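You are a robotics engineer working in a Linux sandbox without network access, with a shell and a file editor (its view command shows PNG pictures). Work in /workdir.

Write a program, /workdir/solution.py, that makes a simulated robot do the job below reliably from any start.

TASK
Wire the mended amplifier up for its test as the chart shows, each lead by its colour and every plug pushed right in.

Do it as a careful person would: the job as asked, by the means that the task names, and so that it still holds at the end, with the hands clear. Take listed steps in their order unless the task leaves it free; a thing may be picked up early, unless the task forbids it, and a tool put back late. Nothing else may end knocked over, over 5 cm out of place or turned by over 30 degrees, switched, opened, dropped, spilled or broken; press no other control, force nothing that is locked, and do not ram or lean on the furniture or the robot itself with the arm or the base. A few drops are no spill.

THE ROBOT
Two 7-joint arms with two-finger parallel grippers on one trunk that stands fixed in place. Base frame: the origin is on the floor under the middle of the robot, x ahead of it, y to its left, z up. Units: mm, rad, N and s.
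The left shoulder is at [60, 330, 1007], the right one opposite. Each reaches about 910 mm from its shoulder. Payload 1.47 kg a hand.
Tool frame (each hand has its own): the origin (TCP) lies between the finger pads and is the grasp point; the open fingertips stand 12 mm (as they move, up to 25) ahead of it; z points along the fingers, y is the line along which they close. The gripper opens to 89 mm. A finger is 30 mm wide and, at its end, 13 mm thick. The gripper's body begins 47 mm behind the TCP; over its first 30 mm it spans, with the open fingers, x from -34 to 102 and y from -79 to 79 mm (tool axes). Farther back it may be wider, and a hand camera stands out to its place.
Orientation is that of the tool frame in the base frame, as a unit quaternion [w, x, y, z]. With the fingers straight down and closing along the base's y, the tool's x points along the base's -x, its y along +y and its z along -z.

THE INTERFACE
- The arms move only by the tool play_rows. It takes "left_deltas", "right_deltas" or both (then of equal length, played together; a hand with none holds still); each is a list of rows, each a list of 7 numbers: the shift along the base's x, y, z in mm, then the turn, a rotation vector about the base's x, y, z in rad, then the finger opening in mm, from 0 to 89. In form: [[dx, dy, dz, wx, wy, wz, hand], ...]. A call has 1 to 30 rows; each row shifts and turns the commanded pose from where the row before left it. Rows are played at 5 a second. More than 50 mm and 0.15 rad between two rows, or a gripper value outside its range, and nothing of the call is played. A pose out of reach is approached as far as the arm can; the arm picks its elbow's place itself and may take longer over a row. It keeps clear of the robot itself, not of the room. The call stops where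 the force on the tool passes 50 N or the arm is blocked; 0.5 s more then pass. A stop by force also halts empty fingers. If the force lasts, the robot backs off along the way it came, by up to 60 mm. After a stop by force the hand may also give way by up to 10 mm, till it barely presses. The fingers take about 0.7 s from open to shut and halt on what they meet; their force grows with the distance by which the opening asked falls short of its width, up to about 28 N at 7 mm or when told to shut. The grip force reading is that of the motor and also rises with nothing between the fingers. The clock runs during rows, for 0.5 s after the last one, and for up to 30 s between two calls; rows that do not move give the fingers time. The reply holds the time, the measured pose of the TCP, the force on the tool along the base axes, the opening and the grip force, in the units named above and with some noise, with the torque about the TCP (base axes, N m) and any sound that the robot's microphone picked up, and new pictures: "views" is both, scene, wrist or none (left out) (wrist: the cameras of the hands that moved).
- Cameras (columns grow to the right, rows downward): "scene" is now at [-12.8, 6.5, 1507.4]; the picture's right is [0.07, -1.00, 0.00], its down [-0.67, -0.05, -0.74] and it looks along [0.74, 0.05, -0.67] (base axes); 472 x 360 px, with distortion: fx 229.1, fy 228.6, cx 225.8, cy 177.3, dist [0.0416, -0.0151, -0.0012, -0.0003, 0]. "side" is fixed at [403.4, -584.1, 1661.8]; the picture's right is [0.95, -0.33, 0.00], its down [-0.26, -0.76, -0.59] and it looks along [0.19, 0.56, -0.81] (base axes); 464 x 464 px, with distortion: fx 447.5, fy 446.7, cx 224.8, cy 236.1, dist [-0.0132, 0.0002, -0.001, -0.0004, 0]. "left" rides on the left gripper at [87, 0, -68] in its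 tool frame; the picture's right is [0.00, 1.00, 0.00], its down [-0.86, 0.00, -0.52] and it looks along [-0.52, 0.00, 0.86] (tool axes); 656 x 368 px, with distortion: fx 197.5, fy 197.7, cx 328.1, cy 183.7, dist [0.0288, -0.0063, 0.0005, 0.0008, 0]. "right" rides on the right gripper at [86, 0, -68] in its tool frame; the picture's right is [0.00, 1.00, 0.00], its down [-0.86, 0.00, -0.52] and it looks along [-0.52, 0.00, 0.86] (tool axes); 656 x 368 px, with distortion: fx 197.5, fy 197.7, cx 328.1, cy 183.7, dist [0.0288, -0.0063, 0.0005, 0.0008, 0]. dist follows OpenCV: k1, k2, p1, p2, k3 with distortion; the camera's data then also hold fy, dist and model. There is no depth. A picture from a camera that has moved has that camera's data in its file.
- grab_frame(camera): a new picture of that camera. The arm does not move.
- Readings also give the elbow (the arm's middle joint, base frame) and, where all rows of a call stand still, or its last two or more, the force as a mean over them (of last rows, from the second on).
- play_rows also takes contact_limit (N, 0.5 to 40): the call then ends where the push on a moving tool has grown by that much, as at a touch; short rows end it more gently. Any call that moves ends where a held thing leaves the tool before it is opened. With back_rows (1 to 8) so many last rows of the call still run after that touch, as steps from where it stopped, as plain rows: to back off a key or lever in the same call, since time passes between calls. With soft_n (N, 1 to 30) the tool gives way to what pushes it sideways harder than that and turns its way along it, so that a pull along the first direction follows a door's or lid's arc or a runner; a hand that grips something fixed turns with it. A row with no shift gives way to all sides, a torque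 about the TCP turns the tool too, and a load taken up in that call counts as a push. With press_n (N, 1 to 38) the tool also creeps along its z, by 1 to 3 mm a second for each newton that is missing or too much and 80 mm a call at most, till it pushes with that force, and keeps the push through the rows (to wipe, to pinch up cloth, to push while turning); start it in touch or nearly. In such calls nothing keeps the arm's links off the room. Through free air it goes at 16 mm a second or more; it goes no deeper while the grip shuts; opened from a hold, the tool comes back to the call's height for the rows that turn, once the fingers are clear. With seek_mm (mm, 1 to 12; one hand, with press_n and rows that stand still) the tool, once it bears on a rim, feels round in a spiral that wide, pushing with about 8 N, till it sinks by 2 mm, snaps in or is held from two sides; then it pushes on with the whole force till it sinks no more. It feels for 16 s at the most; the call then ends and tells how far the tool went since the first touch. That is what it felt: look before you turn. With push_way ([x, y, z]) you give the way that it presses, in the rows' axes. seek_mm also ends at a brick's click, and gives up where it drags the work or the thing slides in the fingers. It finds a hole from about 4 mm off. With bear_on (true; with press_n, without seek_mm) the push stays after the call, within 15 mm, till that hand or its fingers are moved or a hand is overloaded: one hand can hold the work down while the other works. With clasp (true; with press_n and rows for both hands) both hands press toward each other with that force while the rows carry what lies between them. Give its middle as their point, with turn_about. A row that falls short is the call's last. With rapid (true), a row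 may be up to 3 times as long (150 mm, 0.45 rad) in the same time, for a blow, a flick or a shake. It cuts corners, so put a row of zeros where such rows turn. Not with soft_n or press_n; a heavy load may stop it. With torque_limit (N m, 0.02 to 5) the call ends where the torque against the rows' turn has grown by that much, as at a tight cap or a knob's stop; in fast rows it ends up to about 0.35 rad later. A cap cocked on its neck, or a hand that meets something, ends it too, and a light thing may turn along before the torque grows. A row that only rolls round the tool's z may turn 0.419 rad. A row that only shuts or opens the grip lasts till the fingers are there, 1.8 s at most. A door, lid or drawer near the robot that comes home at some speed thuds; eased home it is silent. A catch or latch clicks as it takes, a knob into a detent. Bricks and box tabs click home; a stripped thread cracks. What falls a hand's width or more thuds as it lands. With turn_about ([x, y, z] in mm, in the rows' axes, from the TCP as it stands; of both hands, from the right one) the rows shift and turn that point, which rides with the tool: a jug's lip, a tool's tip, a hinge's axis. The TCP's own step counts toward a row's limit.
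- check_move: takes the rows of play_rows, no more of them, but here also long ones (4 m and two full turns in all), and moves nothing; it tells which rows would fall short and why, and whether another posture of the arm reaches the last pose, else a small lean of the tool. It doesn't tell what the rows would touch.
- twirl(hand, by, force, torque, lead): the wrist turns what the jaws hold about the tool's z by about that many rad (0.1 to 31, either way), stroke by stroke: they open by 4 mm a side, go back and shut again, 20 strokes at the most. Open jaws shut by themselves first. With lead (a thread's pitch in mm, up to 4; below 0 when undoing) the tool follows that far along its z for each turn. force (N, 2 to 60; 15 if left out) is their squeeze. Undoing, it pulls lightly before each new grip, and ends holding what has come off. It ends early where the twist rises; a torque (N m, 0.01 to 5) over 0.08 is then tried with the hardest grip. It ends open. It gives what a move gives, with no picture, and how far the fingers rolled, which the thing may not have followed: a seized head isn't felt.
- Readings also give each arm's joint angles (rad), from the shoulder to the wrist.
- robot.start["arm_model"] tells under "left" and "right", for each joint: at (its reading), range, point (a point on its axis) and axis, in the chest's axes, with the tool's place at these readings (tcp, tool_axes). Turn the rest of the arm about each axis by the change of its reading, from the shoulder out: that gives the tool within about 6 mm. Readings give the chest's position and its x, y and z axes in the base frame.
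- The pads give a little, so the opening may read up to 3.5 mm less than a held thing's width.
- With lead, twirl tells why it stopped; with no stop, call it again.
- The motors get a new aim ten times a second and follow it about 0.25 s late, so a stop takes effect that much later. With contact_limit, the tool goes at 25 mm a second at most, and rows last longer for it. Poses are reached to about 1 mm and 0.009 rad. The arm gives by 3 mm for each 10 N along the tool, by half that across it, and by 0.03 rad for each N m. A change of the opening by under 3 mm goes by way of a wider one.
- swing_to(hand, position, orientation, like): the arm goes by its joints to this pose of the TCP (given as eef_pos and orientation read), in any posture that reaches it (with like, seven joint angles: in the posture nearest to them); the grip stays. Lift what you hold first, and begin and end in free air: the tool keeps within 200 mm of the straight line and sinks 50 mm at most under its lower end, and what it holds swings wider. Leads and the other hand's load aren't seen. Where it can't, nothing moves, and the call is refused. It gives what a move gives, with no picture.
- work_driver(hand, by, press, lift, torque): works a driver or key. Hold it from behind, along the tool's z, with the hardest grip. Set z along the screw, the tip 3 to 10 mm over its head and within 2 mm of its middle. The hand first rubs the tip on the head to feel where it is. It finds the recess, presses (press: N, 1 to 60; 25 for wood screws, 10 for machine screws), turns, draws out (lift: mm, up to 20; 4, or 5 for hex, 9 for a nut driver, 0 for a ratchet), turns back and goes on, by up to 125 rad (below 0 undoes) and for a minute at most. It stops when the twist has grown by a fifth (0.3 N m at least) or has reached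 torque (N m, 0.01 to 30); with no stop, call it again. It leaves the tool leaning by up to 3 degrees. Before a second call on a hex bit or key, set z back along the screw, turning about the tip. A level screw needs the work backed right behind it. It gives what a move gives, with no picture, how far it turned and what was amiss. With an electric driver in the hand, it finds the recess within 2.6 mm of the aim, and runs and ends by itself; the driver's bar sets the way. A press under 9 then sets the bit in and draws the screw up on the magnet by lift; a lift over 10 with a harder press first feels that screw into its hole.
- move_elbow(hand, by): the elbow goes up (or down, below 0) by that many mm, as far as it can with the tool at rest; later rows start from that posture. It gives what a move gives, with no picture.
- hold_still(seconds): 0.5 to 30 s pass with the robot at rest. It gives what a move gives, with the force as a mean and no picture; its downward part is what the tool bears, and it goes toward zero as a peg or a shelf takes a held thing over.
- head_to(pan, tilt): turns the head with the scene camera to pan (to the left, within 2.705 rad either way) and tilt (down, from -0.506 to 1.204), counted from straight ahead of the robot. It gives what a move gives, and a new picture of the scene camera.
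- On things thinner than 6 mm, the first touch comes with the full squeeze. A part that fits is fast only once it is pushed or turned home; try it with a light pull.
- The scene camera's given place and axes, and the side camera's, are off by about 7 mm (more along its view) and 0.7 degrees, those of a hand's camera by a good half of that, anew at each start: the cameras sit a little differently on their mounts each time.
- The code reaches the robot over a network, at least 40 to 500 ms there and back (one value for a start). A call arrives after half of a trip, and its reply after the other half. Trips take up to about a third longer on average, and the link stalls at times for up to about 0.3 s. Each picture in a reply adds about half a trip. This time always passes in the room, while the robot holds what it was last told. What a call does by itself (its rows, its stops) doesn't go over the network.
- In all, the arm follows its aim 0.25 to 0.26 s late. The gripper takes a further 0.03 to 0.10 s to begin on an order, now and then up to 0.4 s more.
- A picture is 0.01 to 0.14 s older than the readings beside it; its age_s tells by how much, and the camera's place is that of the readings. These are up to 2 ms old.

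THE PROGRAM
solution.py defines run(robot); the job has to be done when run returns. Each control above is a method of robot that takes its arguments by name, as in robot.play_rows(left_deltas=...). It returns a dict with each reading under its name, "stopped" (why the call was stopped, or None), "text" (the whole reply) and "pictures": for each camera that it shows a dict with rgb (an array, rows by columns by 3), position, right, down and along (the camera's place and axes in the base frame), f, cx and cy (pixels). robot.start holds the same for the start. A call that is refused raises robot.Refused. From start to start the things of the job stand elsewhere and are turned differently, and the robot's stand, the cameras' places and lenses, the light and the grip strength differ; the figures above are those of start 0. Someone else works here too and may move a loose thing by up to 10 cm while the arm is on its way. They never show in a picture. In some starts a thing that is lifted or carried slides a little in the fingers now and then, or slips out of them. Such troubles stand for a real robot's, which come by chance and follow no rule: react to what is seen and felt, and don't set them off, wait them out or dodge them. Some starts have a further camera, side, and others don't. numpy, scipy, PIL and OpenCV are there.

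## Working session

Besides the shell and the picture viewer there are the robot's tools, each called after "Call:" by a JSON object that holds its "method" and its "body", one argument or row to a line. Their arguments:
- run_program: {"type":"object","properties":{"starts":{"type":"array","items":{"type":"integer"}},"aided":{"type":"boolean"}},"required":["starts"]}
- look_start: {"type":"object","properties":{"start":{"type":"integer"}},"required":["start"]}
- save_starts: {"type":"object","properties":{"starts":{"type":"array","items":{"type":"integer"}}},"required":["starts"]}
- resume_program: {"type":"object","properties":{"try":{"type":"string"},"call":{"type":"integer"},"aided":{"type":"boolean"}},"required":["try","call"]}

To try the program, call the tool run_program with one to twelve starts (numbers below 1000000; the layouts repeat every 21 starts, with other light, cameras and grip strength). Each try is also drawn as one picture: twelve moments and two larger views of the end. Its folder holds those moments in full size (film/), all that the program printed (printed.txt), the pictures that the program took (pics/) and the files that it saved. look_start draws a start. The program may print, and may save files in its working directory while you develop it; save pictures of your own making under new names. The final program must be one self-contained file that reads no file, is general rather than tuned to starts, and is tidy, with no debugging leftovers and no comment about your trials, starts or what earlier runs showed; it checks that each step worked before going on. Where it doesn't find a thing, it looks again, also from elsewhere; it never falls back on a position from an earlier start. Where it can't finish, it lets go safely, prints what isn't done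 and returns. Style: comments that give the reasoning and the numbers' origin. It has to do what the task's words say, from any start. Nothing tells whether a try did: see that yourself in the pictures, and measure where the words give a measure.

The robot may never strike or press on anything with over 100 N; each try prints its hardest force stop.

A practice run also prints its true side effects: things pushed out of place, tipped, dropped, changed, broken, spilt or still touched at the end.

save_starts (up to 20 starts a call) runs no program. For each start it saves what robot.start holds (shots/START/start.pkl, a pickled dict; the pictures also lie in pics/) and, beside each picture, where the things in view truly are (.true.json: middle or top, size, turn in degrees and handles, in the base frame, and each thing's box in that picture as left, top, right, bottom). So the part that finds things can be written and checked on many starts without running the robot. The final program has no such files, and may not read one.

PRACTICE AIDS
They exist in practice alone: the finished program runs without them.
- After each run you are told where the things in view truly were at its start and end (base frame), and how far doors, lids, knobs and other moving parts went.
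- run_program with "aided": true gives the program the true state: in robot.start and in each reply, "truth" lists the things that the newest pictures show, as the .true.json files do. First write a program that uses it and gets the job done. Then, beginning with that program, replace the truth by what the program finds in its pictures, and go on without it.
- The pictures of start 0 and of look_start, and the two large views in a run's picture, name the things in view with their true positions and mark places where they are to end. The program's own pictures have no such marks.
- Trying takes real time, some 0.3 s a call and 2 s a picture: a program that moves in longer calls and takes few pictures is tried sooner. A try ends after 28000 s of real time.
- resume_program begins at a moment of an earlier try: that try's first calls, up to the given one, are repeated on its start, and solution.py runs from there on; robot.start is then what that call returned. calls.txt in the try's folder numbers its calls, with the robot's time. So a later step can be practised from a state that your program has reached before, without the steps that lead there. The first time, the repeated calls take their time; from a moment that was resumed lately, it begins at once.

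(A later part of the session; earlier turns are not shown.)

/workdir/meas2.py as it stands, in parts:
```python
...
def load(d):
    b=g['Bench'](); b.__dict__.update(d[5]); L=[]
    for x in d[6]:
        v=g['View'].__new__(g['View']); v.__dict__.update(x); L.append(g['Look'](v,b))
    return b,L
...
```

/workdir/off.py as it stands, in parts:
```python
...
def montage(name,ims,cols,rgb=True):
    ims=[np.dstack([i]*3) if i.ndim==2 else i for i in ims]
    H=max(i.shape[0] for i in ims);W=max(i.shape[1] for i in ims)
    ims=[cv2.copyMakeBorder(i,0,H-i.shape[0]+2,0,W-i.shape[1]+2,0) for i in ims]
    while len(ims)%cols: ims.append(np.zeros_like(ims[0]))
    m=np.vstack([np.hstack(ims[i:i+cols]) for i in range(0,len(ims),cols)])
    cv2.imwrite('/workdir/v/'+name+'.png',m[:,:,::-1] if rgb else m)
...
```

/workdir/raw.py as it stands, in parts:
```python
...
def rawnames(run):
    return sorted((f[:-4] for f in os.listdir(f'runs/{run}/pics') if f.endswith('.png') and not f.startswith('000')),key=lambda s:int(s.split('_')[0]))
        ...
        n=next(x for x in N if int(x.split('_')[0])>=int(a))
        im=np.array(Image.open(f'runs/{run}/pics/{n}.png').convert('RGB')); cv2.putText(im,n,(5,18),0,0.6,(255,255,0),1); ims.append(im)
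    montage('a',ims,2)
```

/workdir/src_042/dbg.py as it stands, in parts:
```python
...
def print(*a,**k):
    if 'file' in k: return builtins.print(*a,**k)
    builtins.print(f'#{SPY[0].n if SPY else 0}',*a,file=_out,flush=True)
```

Call:
{"method": "run_program", "body": {
  "starts": [5000,5001,5002,5003,5004,5005,5006,5007,5008,5009,5010,5011]
}}

```text
start 5000: the program ran to its end; ended at 1100 s after 476 calls; force stops 0; side effects: none; picture: runs/042_start5000/film.png
truly, at the start (base frame, mm): red test lead middle [552.0, -85.0, 745.0]; red plug middle [602.0, 13.0, 748.0], turned 167.0 degrees; red plug middle [551.0, 25.0, 748.0], turned 167.0 degrees; black test lead middle [749.0, -503.0, 745.0]; black plug middle [675.0, -420.0, 748.0], turned -125.0 degrees; black plug middle [646.0, -463.0, 748.0], turned -125.0 degrees; yellow test lead middle [583.0, -289.0, 745.0]; yellow plug middle [610.0, -182.0, 748.0], turned 179.0 degrees; yellow plug middle [559.0, -182.0, 748.0], turned 179.0 degrees; green test lead middle [757.0, 326.0, 745.0]; green plug middle [649.0, 353.0, 748.0], turned -91.0 degrees; green plug middle [649.0, 301.0, 748.0], turned -91.0 degrees; blue test lead middle [584.0, 226.0, 745.0]; blue plug middle [548.0, 122.0, 748.0], turned -6.0 degrees; blue plug middle [599.0, 117.0, 748.0], turned -6.0 degrees; white test lead middle [718.0, 445.0, 745.0]
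truly, at the end (base frame, mm): red test lead middle [732.0, 101.0, 822.0]; red plug middle [670.0, 145.0, 804.0], turned -157.0 degrees; red plug middle [715.0, 55.0, 790.0], turned -90.0 degrees; black test lead middle [720.0, 71.0, 829.0]; black plug middle [670.0, 115.0, 804.0], turned 87.0 degrees; black plug middle [715.0, 25.0, 790.0], turned -90.0 degrees; yellow test lead middle [708.0, 138.0, 826.0]; yellow plug middle [670.0, 245.0, 796.0], turned 118.0 degrees; yellow plug middle [670.0, 55.0, 790.0], turned -90.0 degrees; green test lead middle [707.0, 117.0, 829.0]; green plug middle [670.0, 25.0, 790.0], turned -88.0 degrees; green plug middle [670.0, 215.0, 796.0], turned -48.0 degrees; blue test lead middle [723.0, -47.0, 817.0]; blue plug middle [715.0, -35.0, 790.0], turned -89.0 degrees; blue plug middle [670.0, -85.0, 786.0], turned -44.0 degrees; white test lead middle [710.0, -134.0, 819.0]
All seven leads are plugged in as the chart shows.

start 5001: the program ran to its end; ended at 1110 s after 496 calls; force stops 0; side effects: none; picture: runs/042_start5001/film.png
truly, at the start (base frame, mm): red test lead middle [600.0, -20.0, 745.0]; red plug middle [597.0, 91.0, 748.0], turned -143.0 degrees; red plug middle [556.0, 60.0, 748.0], turned -143.0 degrees; black test lead middle [747.0, -319.0, 745.0]; black plug middle [638.0, -333.0, 748.0], turned -72.0 degrees; black plug middle [655.0, -382.0, 748.0], turned -66.0 degrees; yellow test lead middle [508.0, -171.0, 743.0]; yellow plug middle [587.0, -94.0, 748.0], turned 148.0 degrees; yellow plug middle [543.0, -66.0, 748.0], turned 148.0 degrees; green test lead middle [759.0, 397.0, 745.0]; green plug middle [648.0, 403.0, 748.0], turned -80.0 degrees; green plug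 middle [657.0, 352.0, 748.0], turned -80.0 degrees; blue test lead middle [523.0, 290.0, 744.0]; blue plug middle [525.0, 179.0, 748.0], turned 14.0 degrees; blue plug middle [575.0, 192.0, 748.0], turned 14.0 degrees; white test lead middle [702.0, 491.0, 745.0]
truly, at the end (base frame, mm): red test lead middle [677.0, 136.0, 810.0]; red plug middle [670.0, 195.0, 804.0], turned -137.0 degrees; red plug middle [715.0, 105.0, 790.0], turned -94.0 degrees; black test lead middle [705.0, 115.0, 815.0]; black plug middle [715.0, 75.0, 790.0], turned -91.0 degrees; black plug middle [670.0, 165.0, 804.0], turned -84.0 degrees; yellow test lead middle [707.0, 187.0, 827.0]; yellow plug middle [670.0, 295.0, 796.0], turned 134.0 degrees; yellow plug middle [670.0, 105.0, 790.0], turned -89.0 degrees; green test lead middle [710.0, 156.0, 824.0]; green plug middle [670.0, 75.0, 790.0], turned -90.0 degrees; green plug middle [670.0, 265.0, 796.0], turned -12.0 degrees; blue test lead middle [722.0, 9.0, 815.0]; blue plug middle [715.0, 15.0, 790.0], turned -90.0 degrees; blue plug middle [670.0, -35.0, 786.0], turned -37.0 degrees; white test lead middle [702.0, -81.0, 824.0]
All seven leads are plugged in as the chart shows.

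start 5002: the program ran to its end; ended at 1411 s after 629 calls; force stops 0; side effects: none; picture: runs/042_start5002/film.png
truly, at the start (base frame, mm): red test lead middle [530.0, 76.0, 745.0]; red plug middle [583.0, 173.0, 748.0], turned 165.0 degrees; red plug middle [533.0, 187.0, 748.0], turned 165.0 degrees; black test lead middle [747.0, -345.0, 745.0]; black plug middle [658.0, -280.0, 748.0], turned -113.0 degrees; black plug middle [638.0, -328.0, 748.0], turned -113.0 degrees; yellow test lead middle [550.0, 3.0, 745.0]; yellow plug middle [581.0, 109.0, 748.0], turned 177.0 degrees; yellow plug middle [529.0, 112.0, 748.0], turned 177.0 degrees; green test lead middle [805.0, 443.0, 745.0]; green plug middle [695.0, 456.0, 748.0], turned -83.0 degrees; green plug middle [701.0, 405.0, 748.0], turned -83.0 degrees; blue test lead middle [559.0, 396.0, 745.0]; blue plug middle [529.0, 290.0, 748.0], turned -3.0 degrees; blue plug middle [581.0, 288.0, 748.0], turned -3.0 degrees; white test lead middle [777.0, 640.0, 745.0]
truly, at the end (base frame, mm): red test lead middle [676.0, 162.0, 814.0]; red plug middle [715.0, 155.0, 790.0], turned -92.0 degrees; red plug middle [670.0, 244.0, 804.0], turned -94.0 degrees; black test lead middle [662.0, 135.0, 818.0]; black plug middle [715.0, 125.0, 790.0], turned -92.0 degrees; black plug middle [670.0, 215.0, 804.0], turned -89.0 degrees; yellow test lead middle [711.0, 239.0, 822.0]; yellow plug middle [670.0, 345.0, 796.0], turned 135.0 degrees; yellow plug middle [670.0, 155.0, 790.0], turned -88.0 degrees; green test lead middle [681.0, 200.0, 832.0]; green plug middle [670.0, 125.0, 790.0], turned -90.0 degrees; green plug middle [670.0, 315.0, 796.0], turned -161.0 degrees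; blue test lead middle [704.0, 66.0, 812.0]; blue plug middle [670.0, 15.0, 786.0], turned 120.0 degrees; blue plug middle [715.0, 65.0, 790.0], turned -90.0 degrees; white test lead middle [700.0, -33.0, 823.0]
All seven leads are plugged in as the chart shows.

start 5003: the program ran to its end; ended at 1114 s after 460 calls; force stops 0; side effects: none; picture: runs/042_start5003/film.png
truly, at the start (base frame, mm): red test lead middle [589.0, -69.0, 745.0]; red plug middle [592.0, 41.0, 748.0], turned -168.0 degrees; red plug middle [541.0, 30.0, 748.0], turned -168.0 degrees; black test lead middle [648.0, -411.0, 745.0]; black plug middle [551.0, -358.0, 748.0], turned -105.0 degrees; black plug middle [537.0, -408.0, 748.0], turned -105.0 degrees; yellow test lead middle [516.0, -258.0, 744.0]; yellow plug middle [598.0, -183.0, 748.0], turned 146.0 degrees; yellow plug middle [555.0, -154.0, 748.0], turned 146.0 degrees; green test lead middle [852.0, 326.0, 745.0]; green plug middle [751.0, 372.0, 748.0], turned -101.0 degrees; green plug middle [741.0, 321.0, 748.0], turned -101.0 degrees; blue test lead middle [565.0, 303.0, 745.0]; blue plug middle [540.0, 195.0, 748.0], turned 15.0 degrees; blue plug middle [591.0, 209.0, 748.0], turned 15.0 degrees; white test lead middle [652.0, 396.0, 745.0]
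truly, at the end (base frame, mm): red test lead middle [706.0, 72.0, 826.0]; red plug middle [670.0, 145.0, 804.0], turned 164.0 degrees; red plug middle [715.0, 55.0, 790.0], turned -90.0 degrees; black test lead middle [702.0, 59.0, 829.0]; black plug middle [715.0, 25.0, 790.0], turned -92.0 degrees; black plug middle [670.0, 115.0, 804.0], turned -86.0 degrees; yellow test lead middle [708.0, 136.0, 826.0]; yellow plug middle [670.0, 245.0, 796.0], turned 111.0 degrees; yellow plug middle [670.0, 55.0, 790.0], turned -89.0 degrees; green test lead middle [708.0, 110.0, 828.0]; green plug middle [670.0, 25.0, 790.0], turned -90.0 degrees; green plug middle [670.0, 215.0, 796.0], turned -26.0 degrees; blue test lead middle [684.0, -53.0, 808.0]; blue plug middle [715.0, -35.0, 790.0], turned -90.0 degrees; blue plug middle [670.0, -86.0, 786.0], turned -75.0 degrees; white test lead middle [653.0, -136.0, 809.0]
All seven leads are plugged in as the chart shows.

start 5004: the program ran to its end; ended at 1170 s after 542 calls; force stops 0; side effects: none; picture: runs/042_start5004/film.png
truly, at the start (base frame, mm): red test lead middle [596.0, -59.0, 745.0]; red plug middle [614.0, 50.0, 748.0], turned -176.0 degrees; red plug middle [562.0, 47.0, 748.0], turned -176.0 degrees; black test lead middle [786.0, -475.0, 745.0]; black plug middle [693.0, -416.0, 748.0], turned -109.0 degrees; black plug middle [676.0, -466.0, 748.0], turned -109.0 degrees; yellow test lead middle [585.0, -269.0, 745.0]; yellow plug middle [619.0, -164.0, 748.0], turned 176.0 degrees; yellow plug middle [568.0, -160.0, 748.0], turned 176.0 degrees; green test lead middle [852.0, 396.0, 745.0]; green plug middle [746.0, 365.0, 748.0], turned -60.0 degrees; green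 plug middle [772.0, 320.0, 748.0], turned -60.0 degrees; blue test lead middle [534.0, 285.0, 745.0]; blue plug middle [537.0, 175.0, 748.0], turned 15.0 degrees; blue plug middle [587.0, 188.0, 748.0], turned 15.0 degrees; white test lead middle [676.0, 392.0, 745.0]
truly, at the end (base frame, mm): red test lead middle [705.0, 92.0, 822.0]; red plug middle [670.0, 145.0, 804.0], turned -105.0 degrees; red plug middle [715.0, 55.0, 790.0], turned -90.0 degrees; black test lead middle [711.0, 45.0, 828.0]; black plug middle [670.0, 115.0, 804.0], turned 89.0 degrees; black plug middle [715.0, 24.0, 790.0], turned -91.0 degrees; yellow test lead middle [709.0, 134.0, 824.0]; yellow plug middle [670.0, 245.0, 796.0], turned 137.0 degrees; yellow plug middle [670.0, 55.0, 790.0], turned -91.0 degrees; green test lead middle [696.0, 116.0, 827.0]; green plug middle [670.0, 215.0, 796.0], turned 91.0 degrees; green plug middle [670.0, 25.0, 790.0], turned -90.0 degrees; blue test lead middle [720.0, -46.0, 815.0]; blue plug middle [715.0, -35.0, 790.0], turned -91.0 degrees; blue plug middle [670.0, -85.0, 786.0], turned -29.0 degrees; white test lead middle [717.0, -143.0, 818.0]
All seven leads are plugged in as the chart shows.

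start 5005: the program ran to its end; ended at 1084 s after 473 calls; force stops 0; side effects: none; picture: runs/042_start5005/film.png
truly, at the start (base frame, mm): red test lead middle [545.0, -105.0, 745.0]; red plug middle [586.0, -3.0, 748.0], turned 172.0 degrees; red plug middle [535.0, 5.0, 748.0], turned 172.0 degrees; black test lead middle [668.0, -360.0, 745.0]; black plug middle [567.0, -314.0, 748.0], turned -102.0 degrees; black plug middle [557.0, -365.0, 748.0], turned -101.0 degrees; yellow test lead middle [574.0, -234.0, 745.0]; yellow plug middle [583.0, -124.0, 748.0], turned -171.0 degrees; yellow plug middle [532.0, -132.0, 748.0], turned -171.0 degrees; green test lead middle [747.0, 318.0, 745.0]; green plug middle [647.0, 364.0, 748.0], turned -101.0 degrees; green plug middle [636.0, 313.0, 748.0], turned -101.0 degrees; blue test lead middle [526.0, 230.0, 744.0]; blue plug middle [564.0, 127.0, 748.0], turned 34.0 degrees; blue plug middle [607.0, 155.0, 748.0], turned 34.0 degrees; white test lead middle [661.0, 371.0, 745.0]
truly, at the end (base frame, mm): red test lead middle [723.0, 97.0, 833.0]; red plug middle [670.0, 145.0, 804.0], turned -127.0 degrees; red plug middle [715.0, 55.0, 790.0], turned -90.0 degrees; black test lead middle [673.0, 47.0, 811.0]; black plug middle [670.0, 115.0, 804.0], turned 105.0 degrees; black plug middle [715.0, 25.0, 790.0], turned -90.0 degrees; yellow test lead middle [705.0, 136.0, 827.0]; yellow plug middle [670.0, 245.0, 796.0], turned 87.0 degrees; yellow plug middle [670.0, 55.0, 790.0], turned -89.0 degrees; green test lead middle [707.0, 108.0, 827.0]; green plug middle [670.0, 215.0, 796.0], turned 109.0 degrees; green plug middle [670.0, 25.0, 790.0], turned -89.0 degrees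; blue test lead middle [720.0, -18.0, 834.0]; blue plug middle [715.0, -35.0, 790.0], turned -90.0 degrees; blue plug middle [670.0, -85.0, 786.0], turned 95.0 degrees; white test lead middle [705.0, -171.0, 826.0]
All seven leads are plugged in as the chart shows.

start 5006: the program ran to its end; ended at 1096 s after 477 calls; force stops 0; side effects: none; picture: runs/042_start5006/film.png
truly, at the start (base frame, mm): red test lead middle [587.0, -76.0, 751.0]; red plug middle [617.0, -26.0, 748.0], turned 176.0 degrees; red plug middle [565.0, -23.0, 748.0], turned 176.0 degrees; black test lead middle [714.0, -439.0, 745.0]; black plug middle [609.0, -403.0, 748.0], turned -96.0 degrees; black plug middle [604.0, -454.0, 748.0], turned -96.0 degrees; yellow test lead middle [577.0, -209.0, 745.0]; yellow plug middle [610.0, -104.0, 748.0], turned 176.0 degrees; yellow plug middle [558.0, -100.0, 748.0], turned 176.0 degrees; green test lead middle [819.0, 404.0, 745.0]; green plug middle [712.0, 375.0, 748.0], turned -61.0 degrees; green plug middle [737.0, 329.0, 748.0], turned -61.0 degrees; blue test lead middle [588.0, 330.0, 745.0]; blue plug middle [542.0, 229.0, 748.0], turned -11.0 degrees; blue plug middle [593.0, 220.0, 748.0], turned -11.0 degrees; white test lead middle [753.0, 534.0, 745.0]
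truly, at the end (base frame, mm): red test lead middle [701.0, 135.0, 824.0]; red plug middle [670.0, 145.0, 804.0], turned -67.0 degrees; red plug middle [715.0, 55.0, 790.0], turned -85.0 degrees; black test lead middle [736.0, 58.0, 824.0]; black plug middle [715.0, 25.0, 790.0], turned -91.0 degrees; black plug middle [670.0, 115.0, 804.0], turned -88.0 degrees; yellow test lead middle [712.0, 144.0, 824.0]; yellow plug middle [670.0, 245.0, 796.0], turned 136.0 degrees; yellow plug middle [670.0, 55.0, 790.0], turned -89.0 degrees; green test lead middle [709.0, 121.0, 826.0]; green plug middle [670.0, 25.0, 790.0], turned -90.0 degrees; green plug middle [670.0, 215.0, 796.0], turned -25.0 degrees; blue test lead middle [723.0, -39.0, 817.0]; blue plug middle [715.0, -35.0, 790.0], turned -91.0 degrees; blue plug middle [670.0, -85.0, 786.0], turned -1.0 degrees; white test lead middle [702.0, -170.0, 824.0]
All seven leads are plugged in as the chart shows.

start 5007: the program ran to its end; ended at 1114 s after 507 calls; force stops 0; side effects: none; picture: runs/042_start5007/film.png
truly, at the start (base frame, mm): red test lead middle [522.0, -56.0, 744.0]; red plug middle [578.0, 39.0, 748.0], turned 163.0 degrees; red plug middle [529.0, 54.0, 748.0], turned 163.0 degrees; black test lead middle [725.0, -388.0, 745.0]; black plug middle [611.0, -393.0, 748.0], turned -61.0 degrees; black plug middle [636.0, -439.0, 748.0], turned -61.0 degrees; yellow test lead middle [607.0, -239.0, 745.0]; yellow plug middle [590.0, -130.0, 748.0], turned -158.0 degrees; yellow plug middle [542.0, -149.0, 748.0], turned -158.0 degrees; green test lead middle [762.0, 353.0, 745.0]; green plug middle [652.0, 353.0, 748.0], turned -76.0 degrees; green plug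 middle [664.0, 303.0, 748.0], turned -76.0 degrees; blue test lead middle [607.0, 287.0, 745.0]; blue plug middle [570.0, 183.0, 748.0], turned -6.0 degrees; blue plug middle [622.0, 177.0, 748.0], turned -6.0 degrees; white test lead middle [728.0, 484.0, 745.0]
truly, at the end (base frame, mm): red test lead middle [700.0, 78.0, 817.0]; red plug middle [715.0, 55.0, 790.0], turned -90.0 degrees; red plug middle [670.0, 145.0, 804.0], turned 89.0 degrees; black test lead middle [720.0, 72.0, 835.0]; black plug middle [670.0, 115.0, 804.0], turned 112.0 degrees; black plug middle [715.0, 25.0, 790.0], turned -90.0 degrees; yellow test lead middle [708.0, 139.0, 824.0]; yellow plug middle [670.0, 245.0, 796.0], turned 132.0 degrees; yellow plug middle [670.0, 55.0, 790.0], turned -88.0 degrees; green test lead middle [712.0, 119.0, 826.0]; green plug middle [670.0, 25.0, 790.0], turned -89.0 degrees; green plug middle [670.0, 215.0, 796.0], turned 10.0 degrees; blue test lead middle [720.0, -28.0, 816.0]; blue plug middle [715.0, -35.0, 790.0], turned -90.0 degrees; blue plug middle [670.0, -85.0, 786.0], turned 97.0 degrees; white test lead middle [693.0, -168.0, 821.0]
All seven leads are plugged in as the chart shows.

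start 5008: the program ran to its end; ended at 1107 s after 442 calls; force stops 0; side effects: none; picture: runs/042_start5008/film.png
truly, at the start (base frame, mm): red test lead middle [572.0, -76.0, 745.0]; red plug middle [598.0, 28.0, 748.0], turned 176.0 degrees; red plug middle [546.0, 32.0, 748.0], turned 176.0 degrees; black test lead middle [725.0, -365.0, 745.0]; black plug middle [616.0, -381.0, 748.0], turned -68.0 degrees; black plug middle [636.0, -429.0, 748.0], turned -68.0 degrees; yellow test lead middle [542.0, -246.0, 745.0]; yellow plug middle [589.0, -146.0, 748.0], turned 168.0 degrees; yellow plug middle [538.0, -136.0, 748.0], turned 168.0 degrees; green test lead middle [773.0, 340.0, 746.0]; green plug middle [669.0, 375.0, 748.0], turned -95.0 degrees; green plug middle [663.0, 323.0, 748.0], turned -95.0 degrees; blue test lead middle [532.0, 325.0, 745.0]; blue plug middle [547.0, 216.0, 748.0], turned 22.0 degrees; blue plug middle [595.0, 235.0, 748.0], turned 22.0 degrees; white test lead middle [752.0, 396.0, 745.0]
truly, at the end (base frame, mm): red test lead middle [723.0, 100.0, 820.0]; red plug middle [670.0, 145.0, 804.0], turned 92.0 degrees; red plug middle [715.0, 55.0, 790.0], turned -90.0 degrees; black test lead middle [699.0, 72.0, 805.0]; black plug middle [670.0, 115.0, 804.0], turned 86.0 degrees; black plug middle [715.0, 25.0, 790.0], turned -90.0 degrees; yellow test lead middle [707.0, 138.0, 828.0]; yellow plug middle [670.0, 245.0, 796.0], turned 109.0 degrees; yellow plug middle [670.0, 55.0, 790.0], turned -89.0 degrees; green test lead middle [701.0, 122.0, 824.0]; green plug middle [670.0, 25.0, 790.0], turned -88.0 degrees; green plug middle [670.0, 215.0, 796.0], turned -71.0 degrees; blue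 test lead middle [732.0, -85.0, 828.0]; blue plug middle [715.0, -35.0, 790.0], turned -90.0 degrees; blue plug middle [670.0, -85.0, 786.0], turned -11.0 degrees; white test lead middle [716.0, -155.0, 836.0]
All seven leads are plugged in as the chart shows.

start 5009: the program ran to its end; ended at 1170 s after 511 calls; force stops 0; side effects: none; picture: runs/042_start5009/film.png
truly, at the start (base frame, mm): red test lead middle [555.0, -76.0, 745.0]; red plug middle [581.0, 29.0, 748.0], turned 175.0 degrees; red plug middle [530.0, 33.0, 748.0], turned 175.0 degrees; black test lead middle [783.0, -442.0, 745.0]; black plug middle [678.0, -407.0, 748.0], turned -95.0 degrees; black plug middle [674.0, -459.0, 748.0], turned -95.0 degrees; yellow test lead middle [516.0, -249.0, 744.0]; yellow plug middle [582.0, -161.0, 748.0], turned 157.0 degrees; yellow plug middle [534.0, -140.0, 748.0], turned 157.0 degrees; green test lead middle [763.0, 313.0, 745.0]; green plug middle [672.0, 375.0, 748.0], turned -111.0 degrees; green plug middle [654.0, 327.0, 748.0], turned -111.0 degrees; blue test lead middle [610.0, 223.0, 745.0]; blue plug middle [561.0, 126.0, 748.0], turned -16.0 degrees; blue plug middle [611.0, 111.0, 748.0], turned -16.0 degrees; white test lead middle [669.0, 483.0, 745.0]
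truly, at the end (base frame, mm): red test lead middle [686.0, 77.0, 816.0]; red plug middle [670.0, 145.0, 804.0], turned -135.0 degrees; red plug middle [715.0, 55.0, 790.0], turned -91.0 degrees; black test lead middle [711.0, 55.0, 821.0]; black plug middle [715.0, 25.0, 790.0], turned -91.0 degrees; black plug middle [670.0, 115.0, 804.0], turned -74.0 degrees; yellow test lead middle [677.0, 129.0, 837.0]; yellow plug middle [670.0, 55.0, 790.0], turned -89.0 degrees; yellow plug middle [670.0, 245.0, 796.0], turned -65.0 degrees; green test lead middle [689.0, 96.0, 835.0]; green plug middle [670.0, 25.0, 790.0], turned -89.0 degrees; green plug middle [670.0, 215.0, 796.0], turned 180.0 degrees; blue test lead middle [743.0, -46.0, 819.0]; blue plug middle [715.0, -35.0, 790.0], turned -89.0 degrees; blue plug middle [670.0, -85.0, 786.0], turned -43.0 degrees; white test lead middle [714.0, -139.0, 818.0]
All seven leads are plugged in as the chart shows.

start 5010: the program ran to its end; ended at 1181 s after 503 calls; force stops 0; side effects: none; picture: runs/042_start5010/film.png
truly, at the start (base frame, mm): red test lead middle [599.0, -52.0, 745.0]; red plug middle [609.0, 58.0, 748.0], turned -172.0 degrees; red plug middle [558.0, 51.0, 748.0], turned -172.0 degrees; black test lead middle [667.0, -273.0, 745.0]; black plug middle [559.0, -297.0, 748.0], turned -65.0 degrees; black plug middle [581.0, -344.0, 748.0], turned -65.0 degrees; yellow test lead middle [556.0, -209.0, 745.0]; yellow plug middle [573.0, -101.0, 748.0], turned -174.0 degrees; yellow plug middle [523.0, -104.0, 748.0], turned -176.0 degrees; green test lead middle [793.0, 385.0, 745.0]; green plug middle [686.0, 412.0, 748.0], turned -91.0 degrees; green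 plug middle [685.0, 360.0, 748.0], turned -91.0 degrees; blue test lead middle [553.0, 331.0, 745.0]; blue plug middle [564.0, 222.0, 748.0], turned 20.0 degrees; blue plug middle [613.0, 239.0, 748.0], turned 20.0 degrees; white test lead middle [707.0, 596.0, 745.0]
truly, at the end (base frame, mm): red test lead middle [676.0, 154.0, 833.0]; red plug middle [670.0, 195.0, 804.0], turned 103.0 degrees; red plug middle [715.0, 105.0, 790.0], turned -90.0 degrees; black test lead middle [699.0, 122.0, 803.0]; black plug middle [670.0, 165.0, 804.0], turned 85.0 degrees; black plug middle [715.0, 75.0, 790.0], turned -90.0 degrees; yellow test lead middle [682.0, 190.0, 825.0]; yellow plug middle [670.0, 105.0, 790.0], turned -88.0 degrees; yellow plug middle [670.0, 295.0, 796.0], turned -91.0 degrees; green test lead middle [707.0, 170.0, 854.0]; green plug middle [670.0, 75.0, 790.0], turned -89.0 degrees; green plug middle [670.0, 265.0, 796.0], turned 118.0 degrees; blue test lead middle [724.0, 19.0, 818.0]; blue plug middle [715.0, 15.0, 790.0], turned -90.0 degrees; blue plug middle [670.0, -35.0, 786.0], turned 41.0 degrees; white test lead middle [700.0, -126.0, 820.0]
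All seven leads are plugged in as the chart shows.

start 5011: the program ran to its end; ended at 1091 s after 514 calls; force stops 0; side effects: none; picture: runs/042_start5011/film.png
truly, at the start (base frame, mm): red test lead middle [594.0, -38.0, 745.0]; red plug middle [580.0, 71.0, 748.0], turned -159.0 degrees; red plug middle [532.0, 53.0, 748.0], turned -159.0 degrees; black test lead middle [779.0, -448.0, 745.0]; black plug middle [677.0, -406.0, 748.0], turned -99.0 degrees; black plug middle [669.0, -457.0, 748.0], turned -99.0 degrees; yellow test lead middle [540.0, -237.0, 745.0]; yellow plug middle [618.0, -160.0, 748.0], turned 148.0 degrees; yellow plug middle [574.0, -132.0, 748.0], turned 148.0 degrees; green test lead middle [858.0, 323.0, 745.0]; green plug middle [760.0, 375.0, 748.0], turned -105.0 degrees; green plug middle [747.0, 325.0, 748.0], turned -105.0 degrees; blue test lead middle [562.0, 281.0, 745.0]; blue plug middle [537.0, 173.0, 748.0], turned 1.0 degrees; blue plug middle [589.0, 174.0, 748.0], turned 1.0 degrees; white test lead middle [773.0, 422.0, 745.0]
truly, at the end (base frame, mm): red test lead middle [713.0, 103.0, 829.0]; red plug middle [670.0, 145.0, 804.0], turned -105.0 degrees; red plug middle [715.0, 55.0, 790.0], turned -90.0 degrees; black test lead middle [740.0, 79.0, 833.0]; black plug middle [715.0, 25.0, 790.0], turned -89.0 degrees; black plug middle [670.0, 115.0, 804.0], turned -44.0 degrees; yellow test lead middle [708.0, 138.0, 827.0]; yellow plug middle [670.0, 245.0, 796.0], turned 132.0 degrees; yellow plug middle [670.0, 55.0, 790.0], turned -88.0 degrees; green test lead middle [700.0, 118.0, 828.0]; green plug middle [670.0, 215.0, 796.0], turned 93.0 degrees; green plug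 middle [670.0, 25.0, 790.0], turned -133.0 degrees; blue test lead middle [713.0, -24.0, 813.0]; blue plug middle [715.0, -35.0, 790.0], turned -89.0 degrees; blue plug middle [670.0, -85.0, 786.0], turned -4.0 degrees; white test lead middle [717.0, -145.0, 819.0]
All seven leads are plugged in as the chart shows.
```

```bash
cd /workdir; cat ends.py; python3 ends.py 042
```

```text
from raw import *
# the speaker and meter in each run's last picture of the right hand
g=source('a_base','b_bench'); ims=[]
for run in sorted(os.path.basename(d) for d in glob.glob(f'runs/{sys.argv[1]}*')):
    n=[x for x in rawnames(run) if x.endswith('right')][-1]; v=rawview(g,run,n)
    c=v.position+v.axes[:,2]*0; u=v.pixels(np.array([v.position[0]+75,v.position[1]-5,800.]))
    im=cv2.resize(cv2.getRectSubPix(v.rgb,(230,130),(float(u[0]),float(max(u[1],65)))),None,fx=2,fy=2,interpolation=cv2.INTER_CUBIC); cv2.putText(im,run[4:],(5,18),0,0.6,(255,255,0),2); ims.append(im)
montage('a',ims,3)
```

View /workdir/v/a.png

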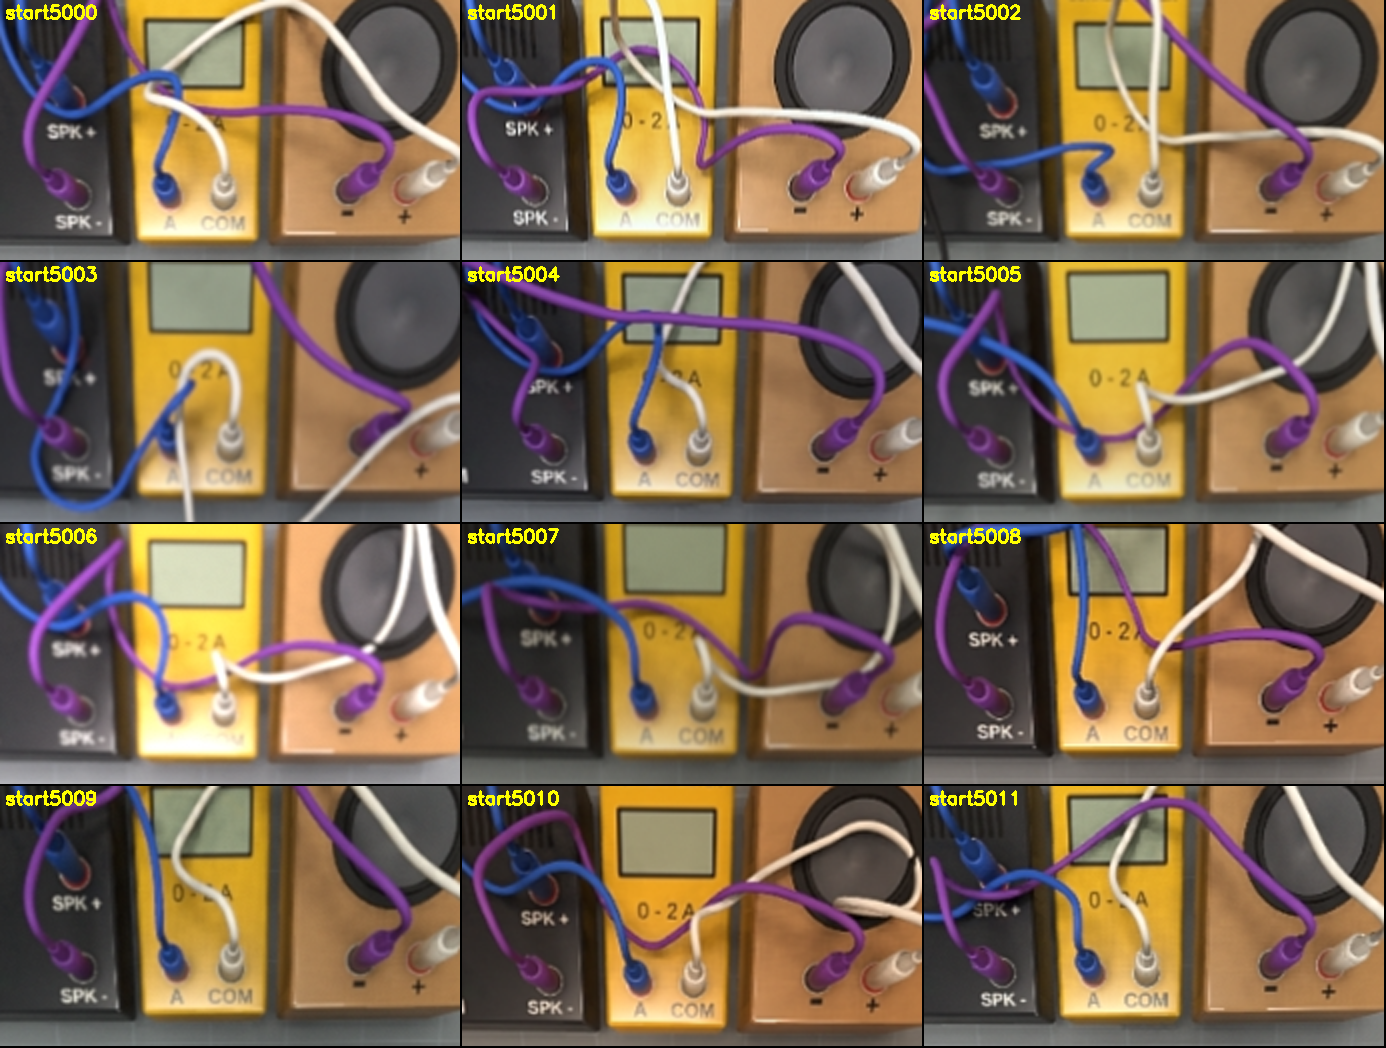

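```bash
cd /workdir; cmp solution.py runs/042_start5011/solution.py && echo same; grep -nEi "debug|open\(|pickle|truth|start [0-9]|earlier run|trial" solution.py; for d in runs/042_*; do echo -n "${d#runs/042_}:$(grep -c grab_frame $d/calls.txt) "; done; echo; python3 - <<'E'
from raw import *
run='042_start5002'; N=rawnames(run)[8:]
ims=[]
for n in N:
    v=json.load(open(f'runs/{run}/pics/{n}.json'))
    if v['position'][2]>1000:
        im=np.array(Image.open(f'runs/{run}/pics/{n}.png').convert('RGB'))[:230,90:570].copy(); im=cv2.resize(im,None,fx=0.75,fy=0.75,interpolation=cv2.INTER_AREA); cv2.putText(im,n,(5,16),0,0.5,(255,255,0),1); ims.append(im)
print(len(ims)); montage('a',ims,4)
E
```

```text
same
start5000:54 start5001:57 start5002:61 start5003:55 start5004:58 start5005:59 start5006:56 start5007:58 start5008:52 start5009:57 start5010:55 start5011:57 
21
```

View /workdir/v/a.png

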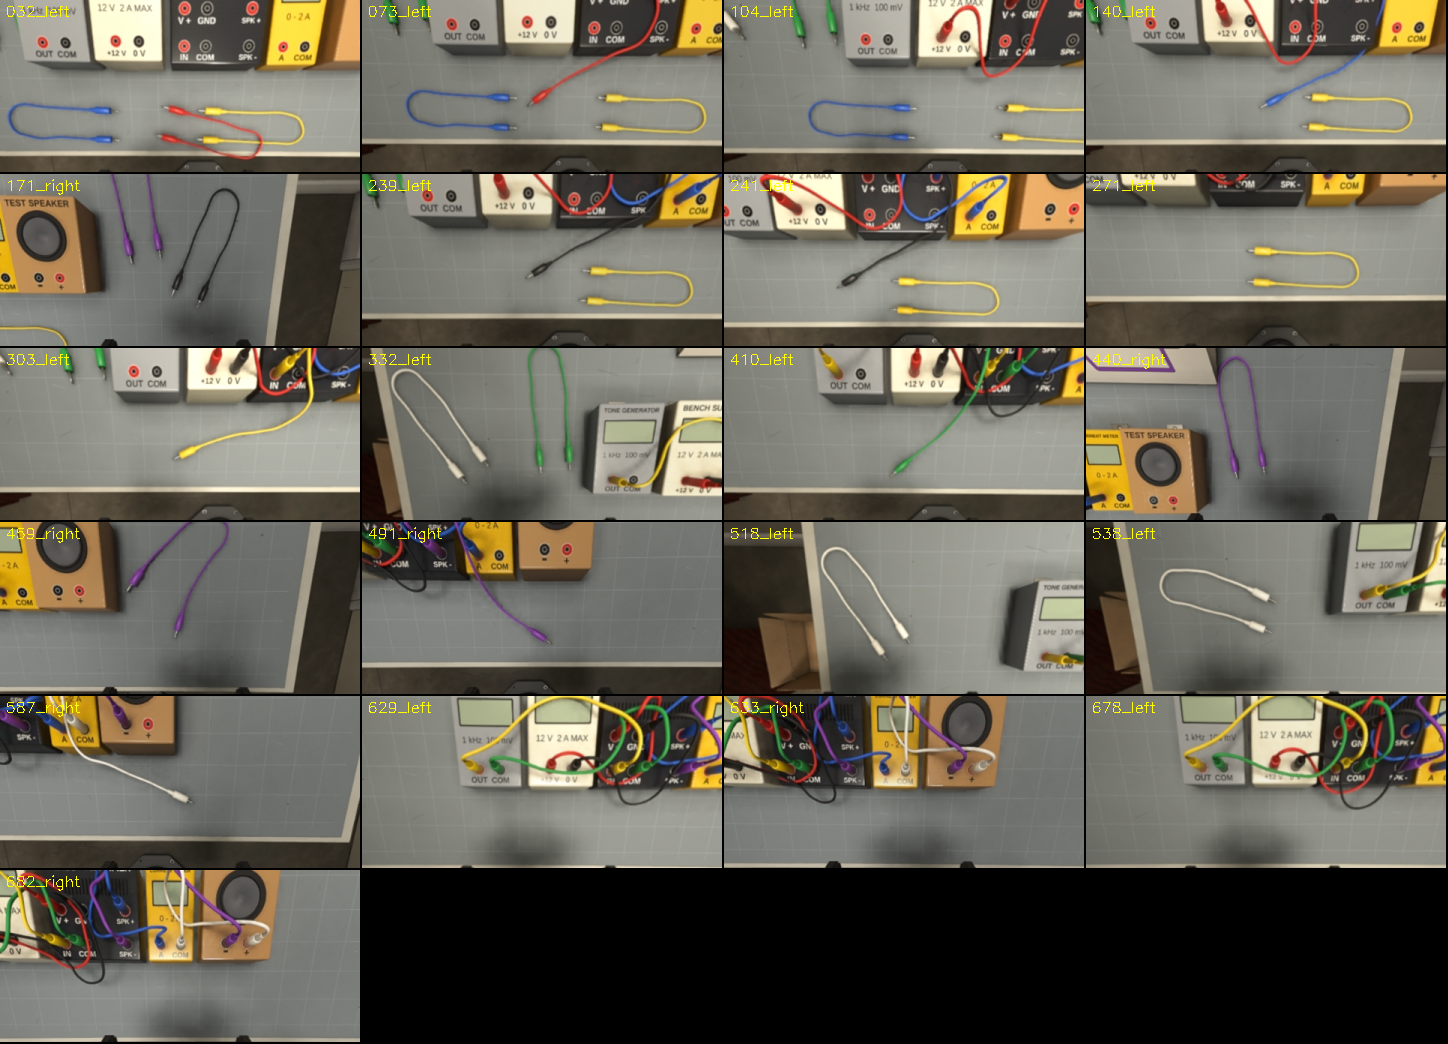

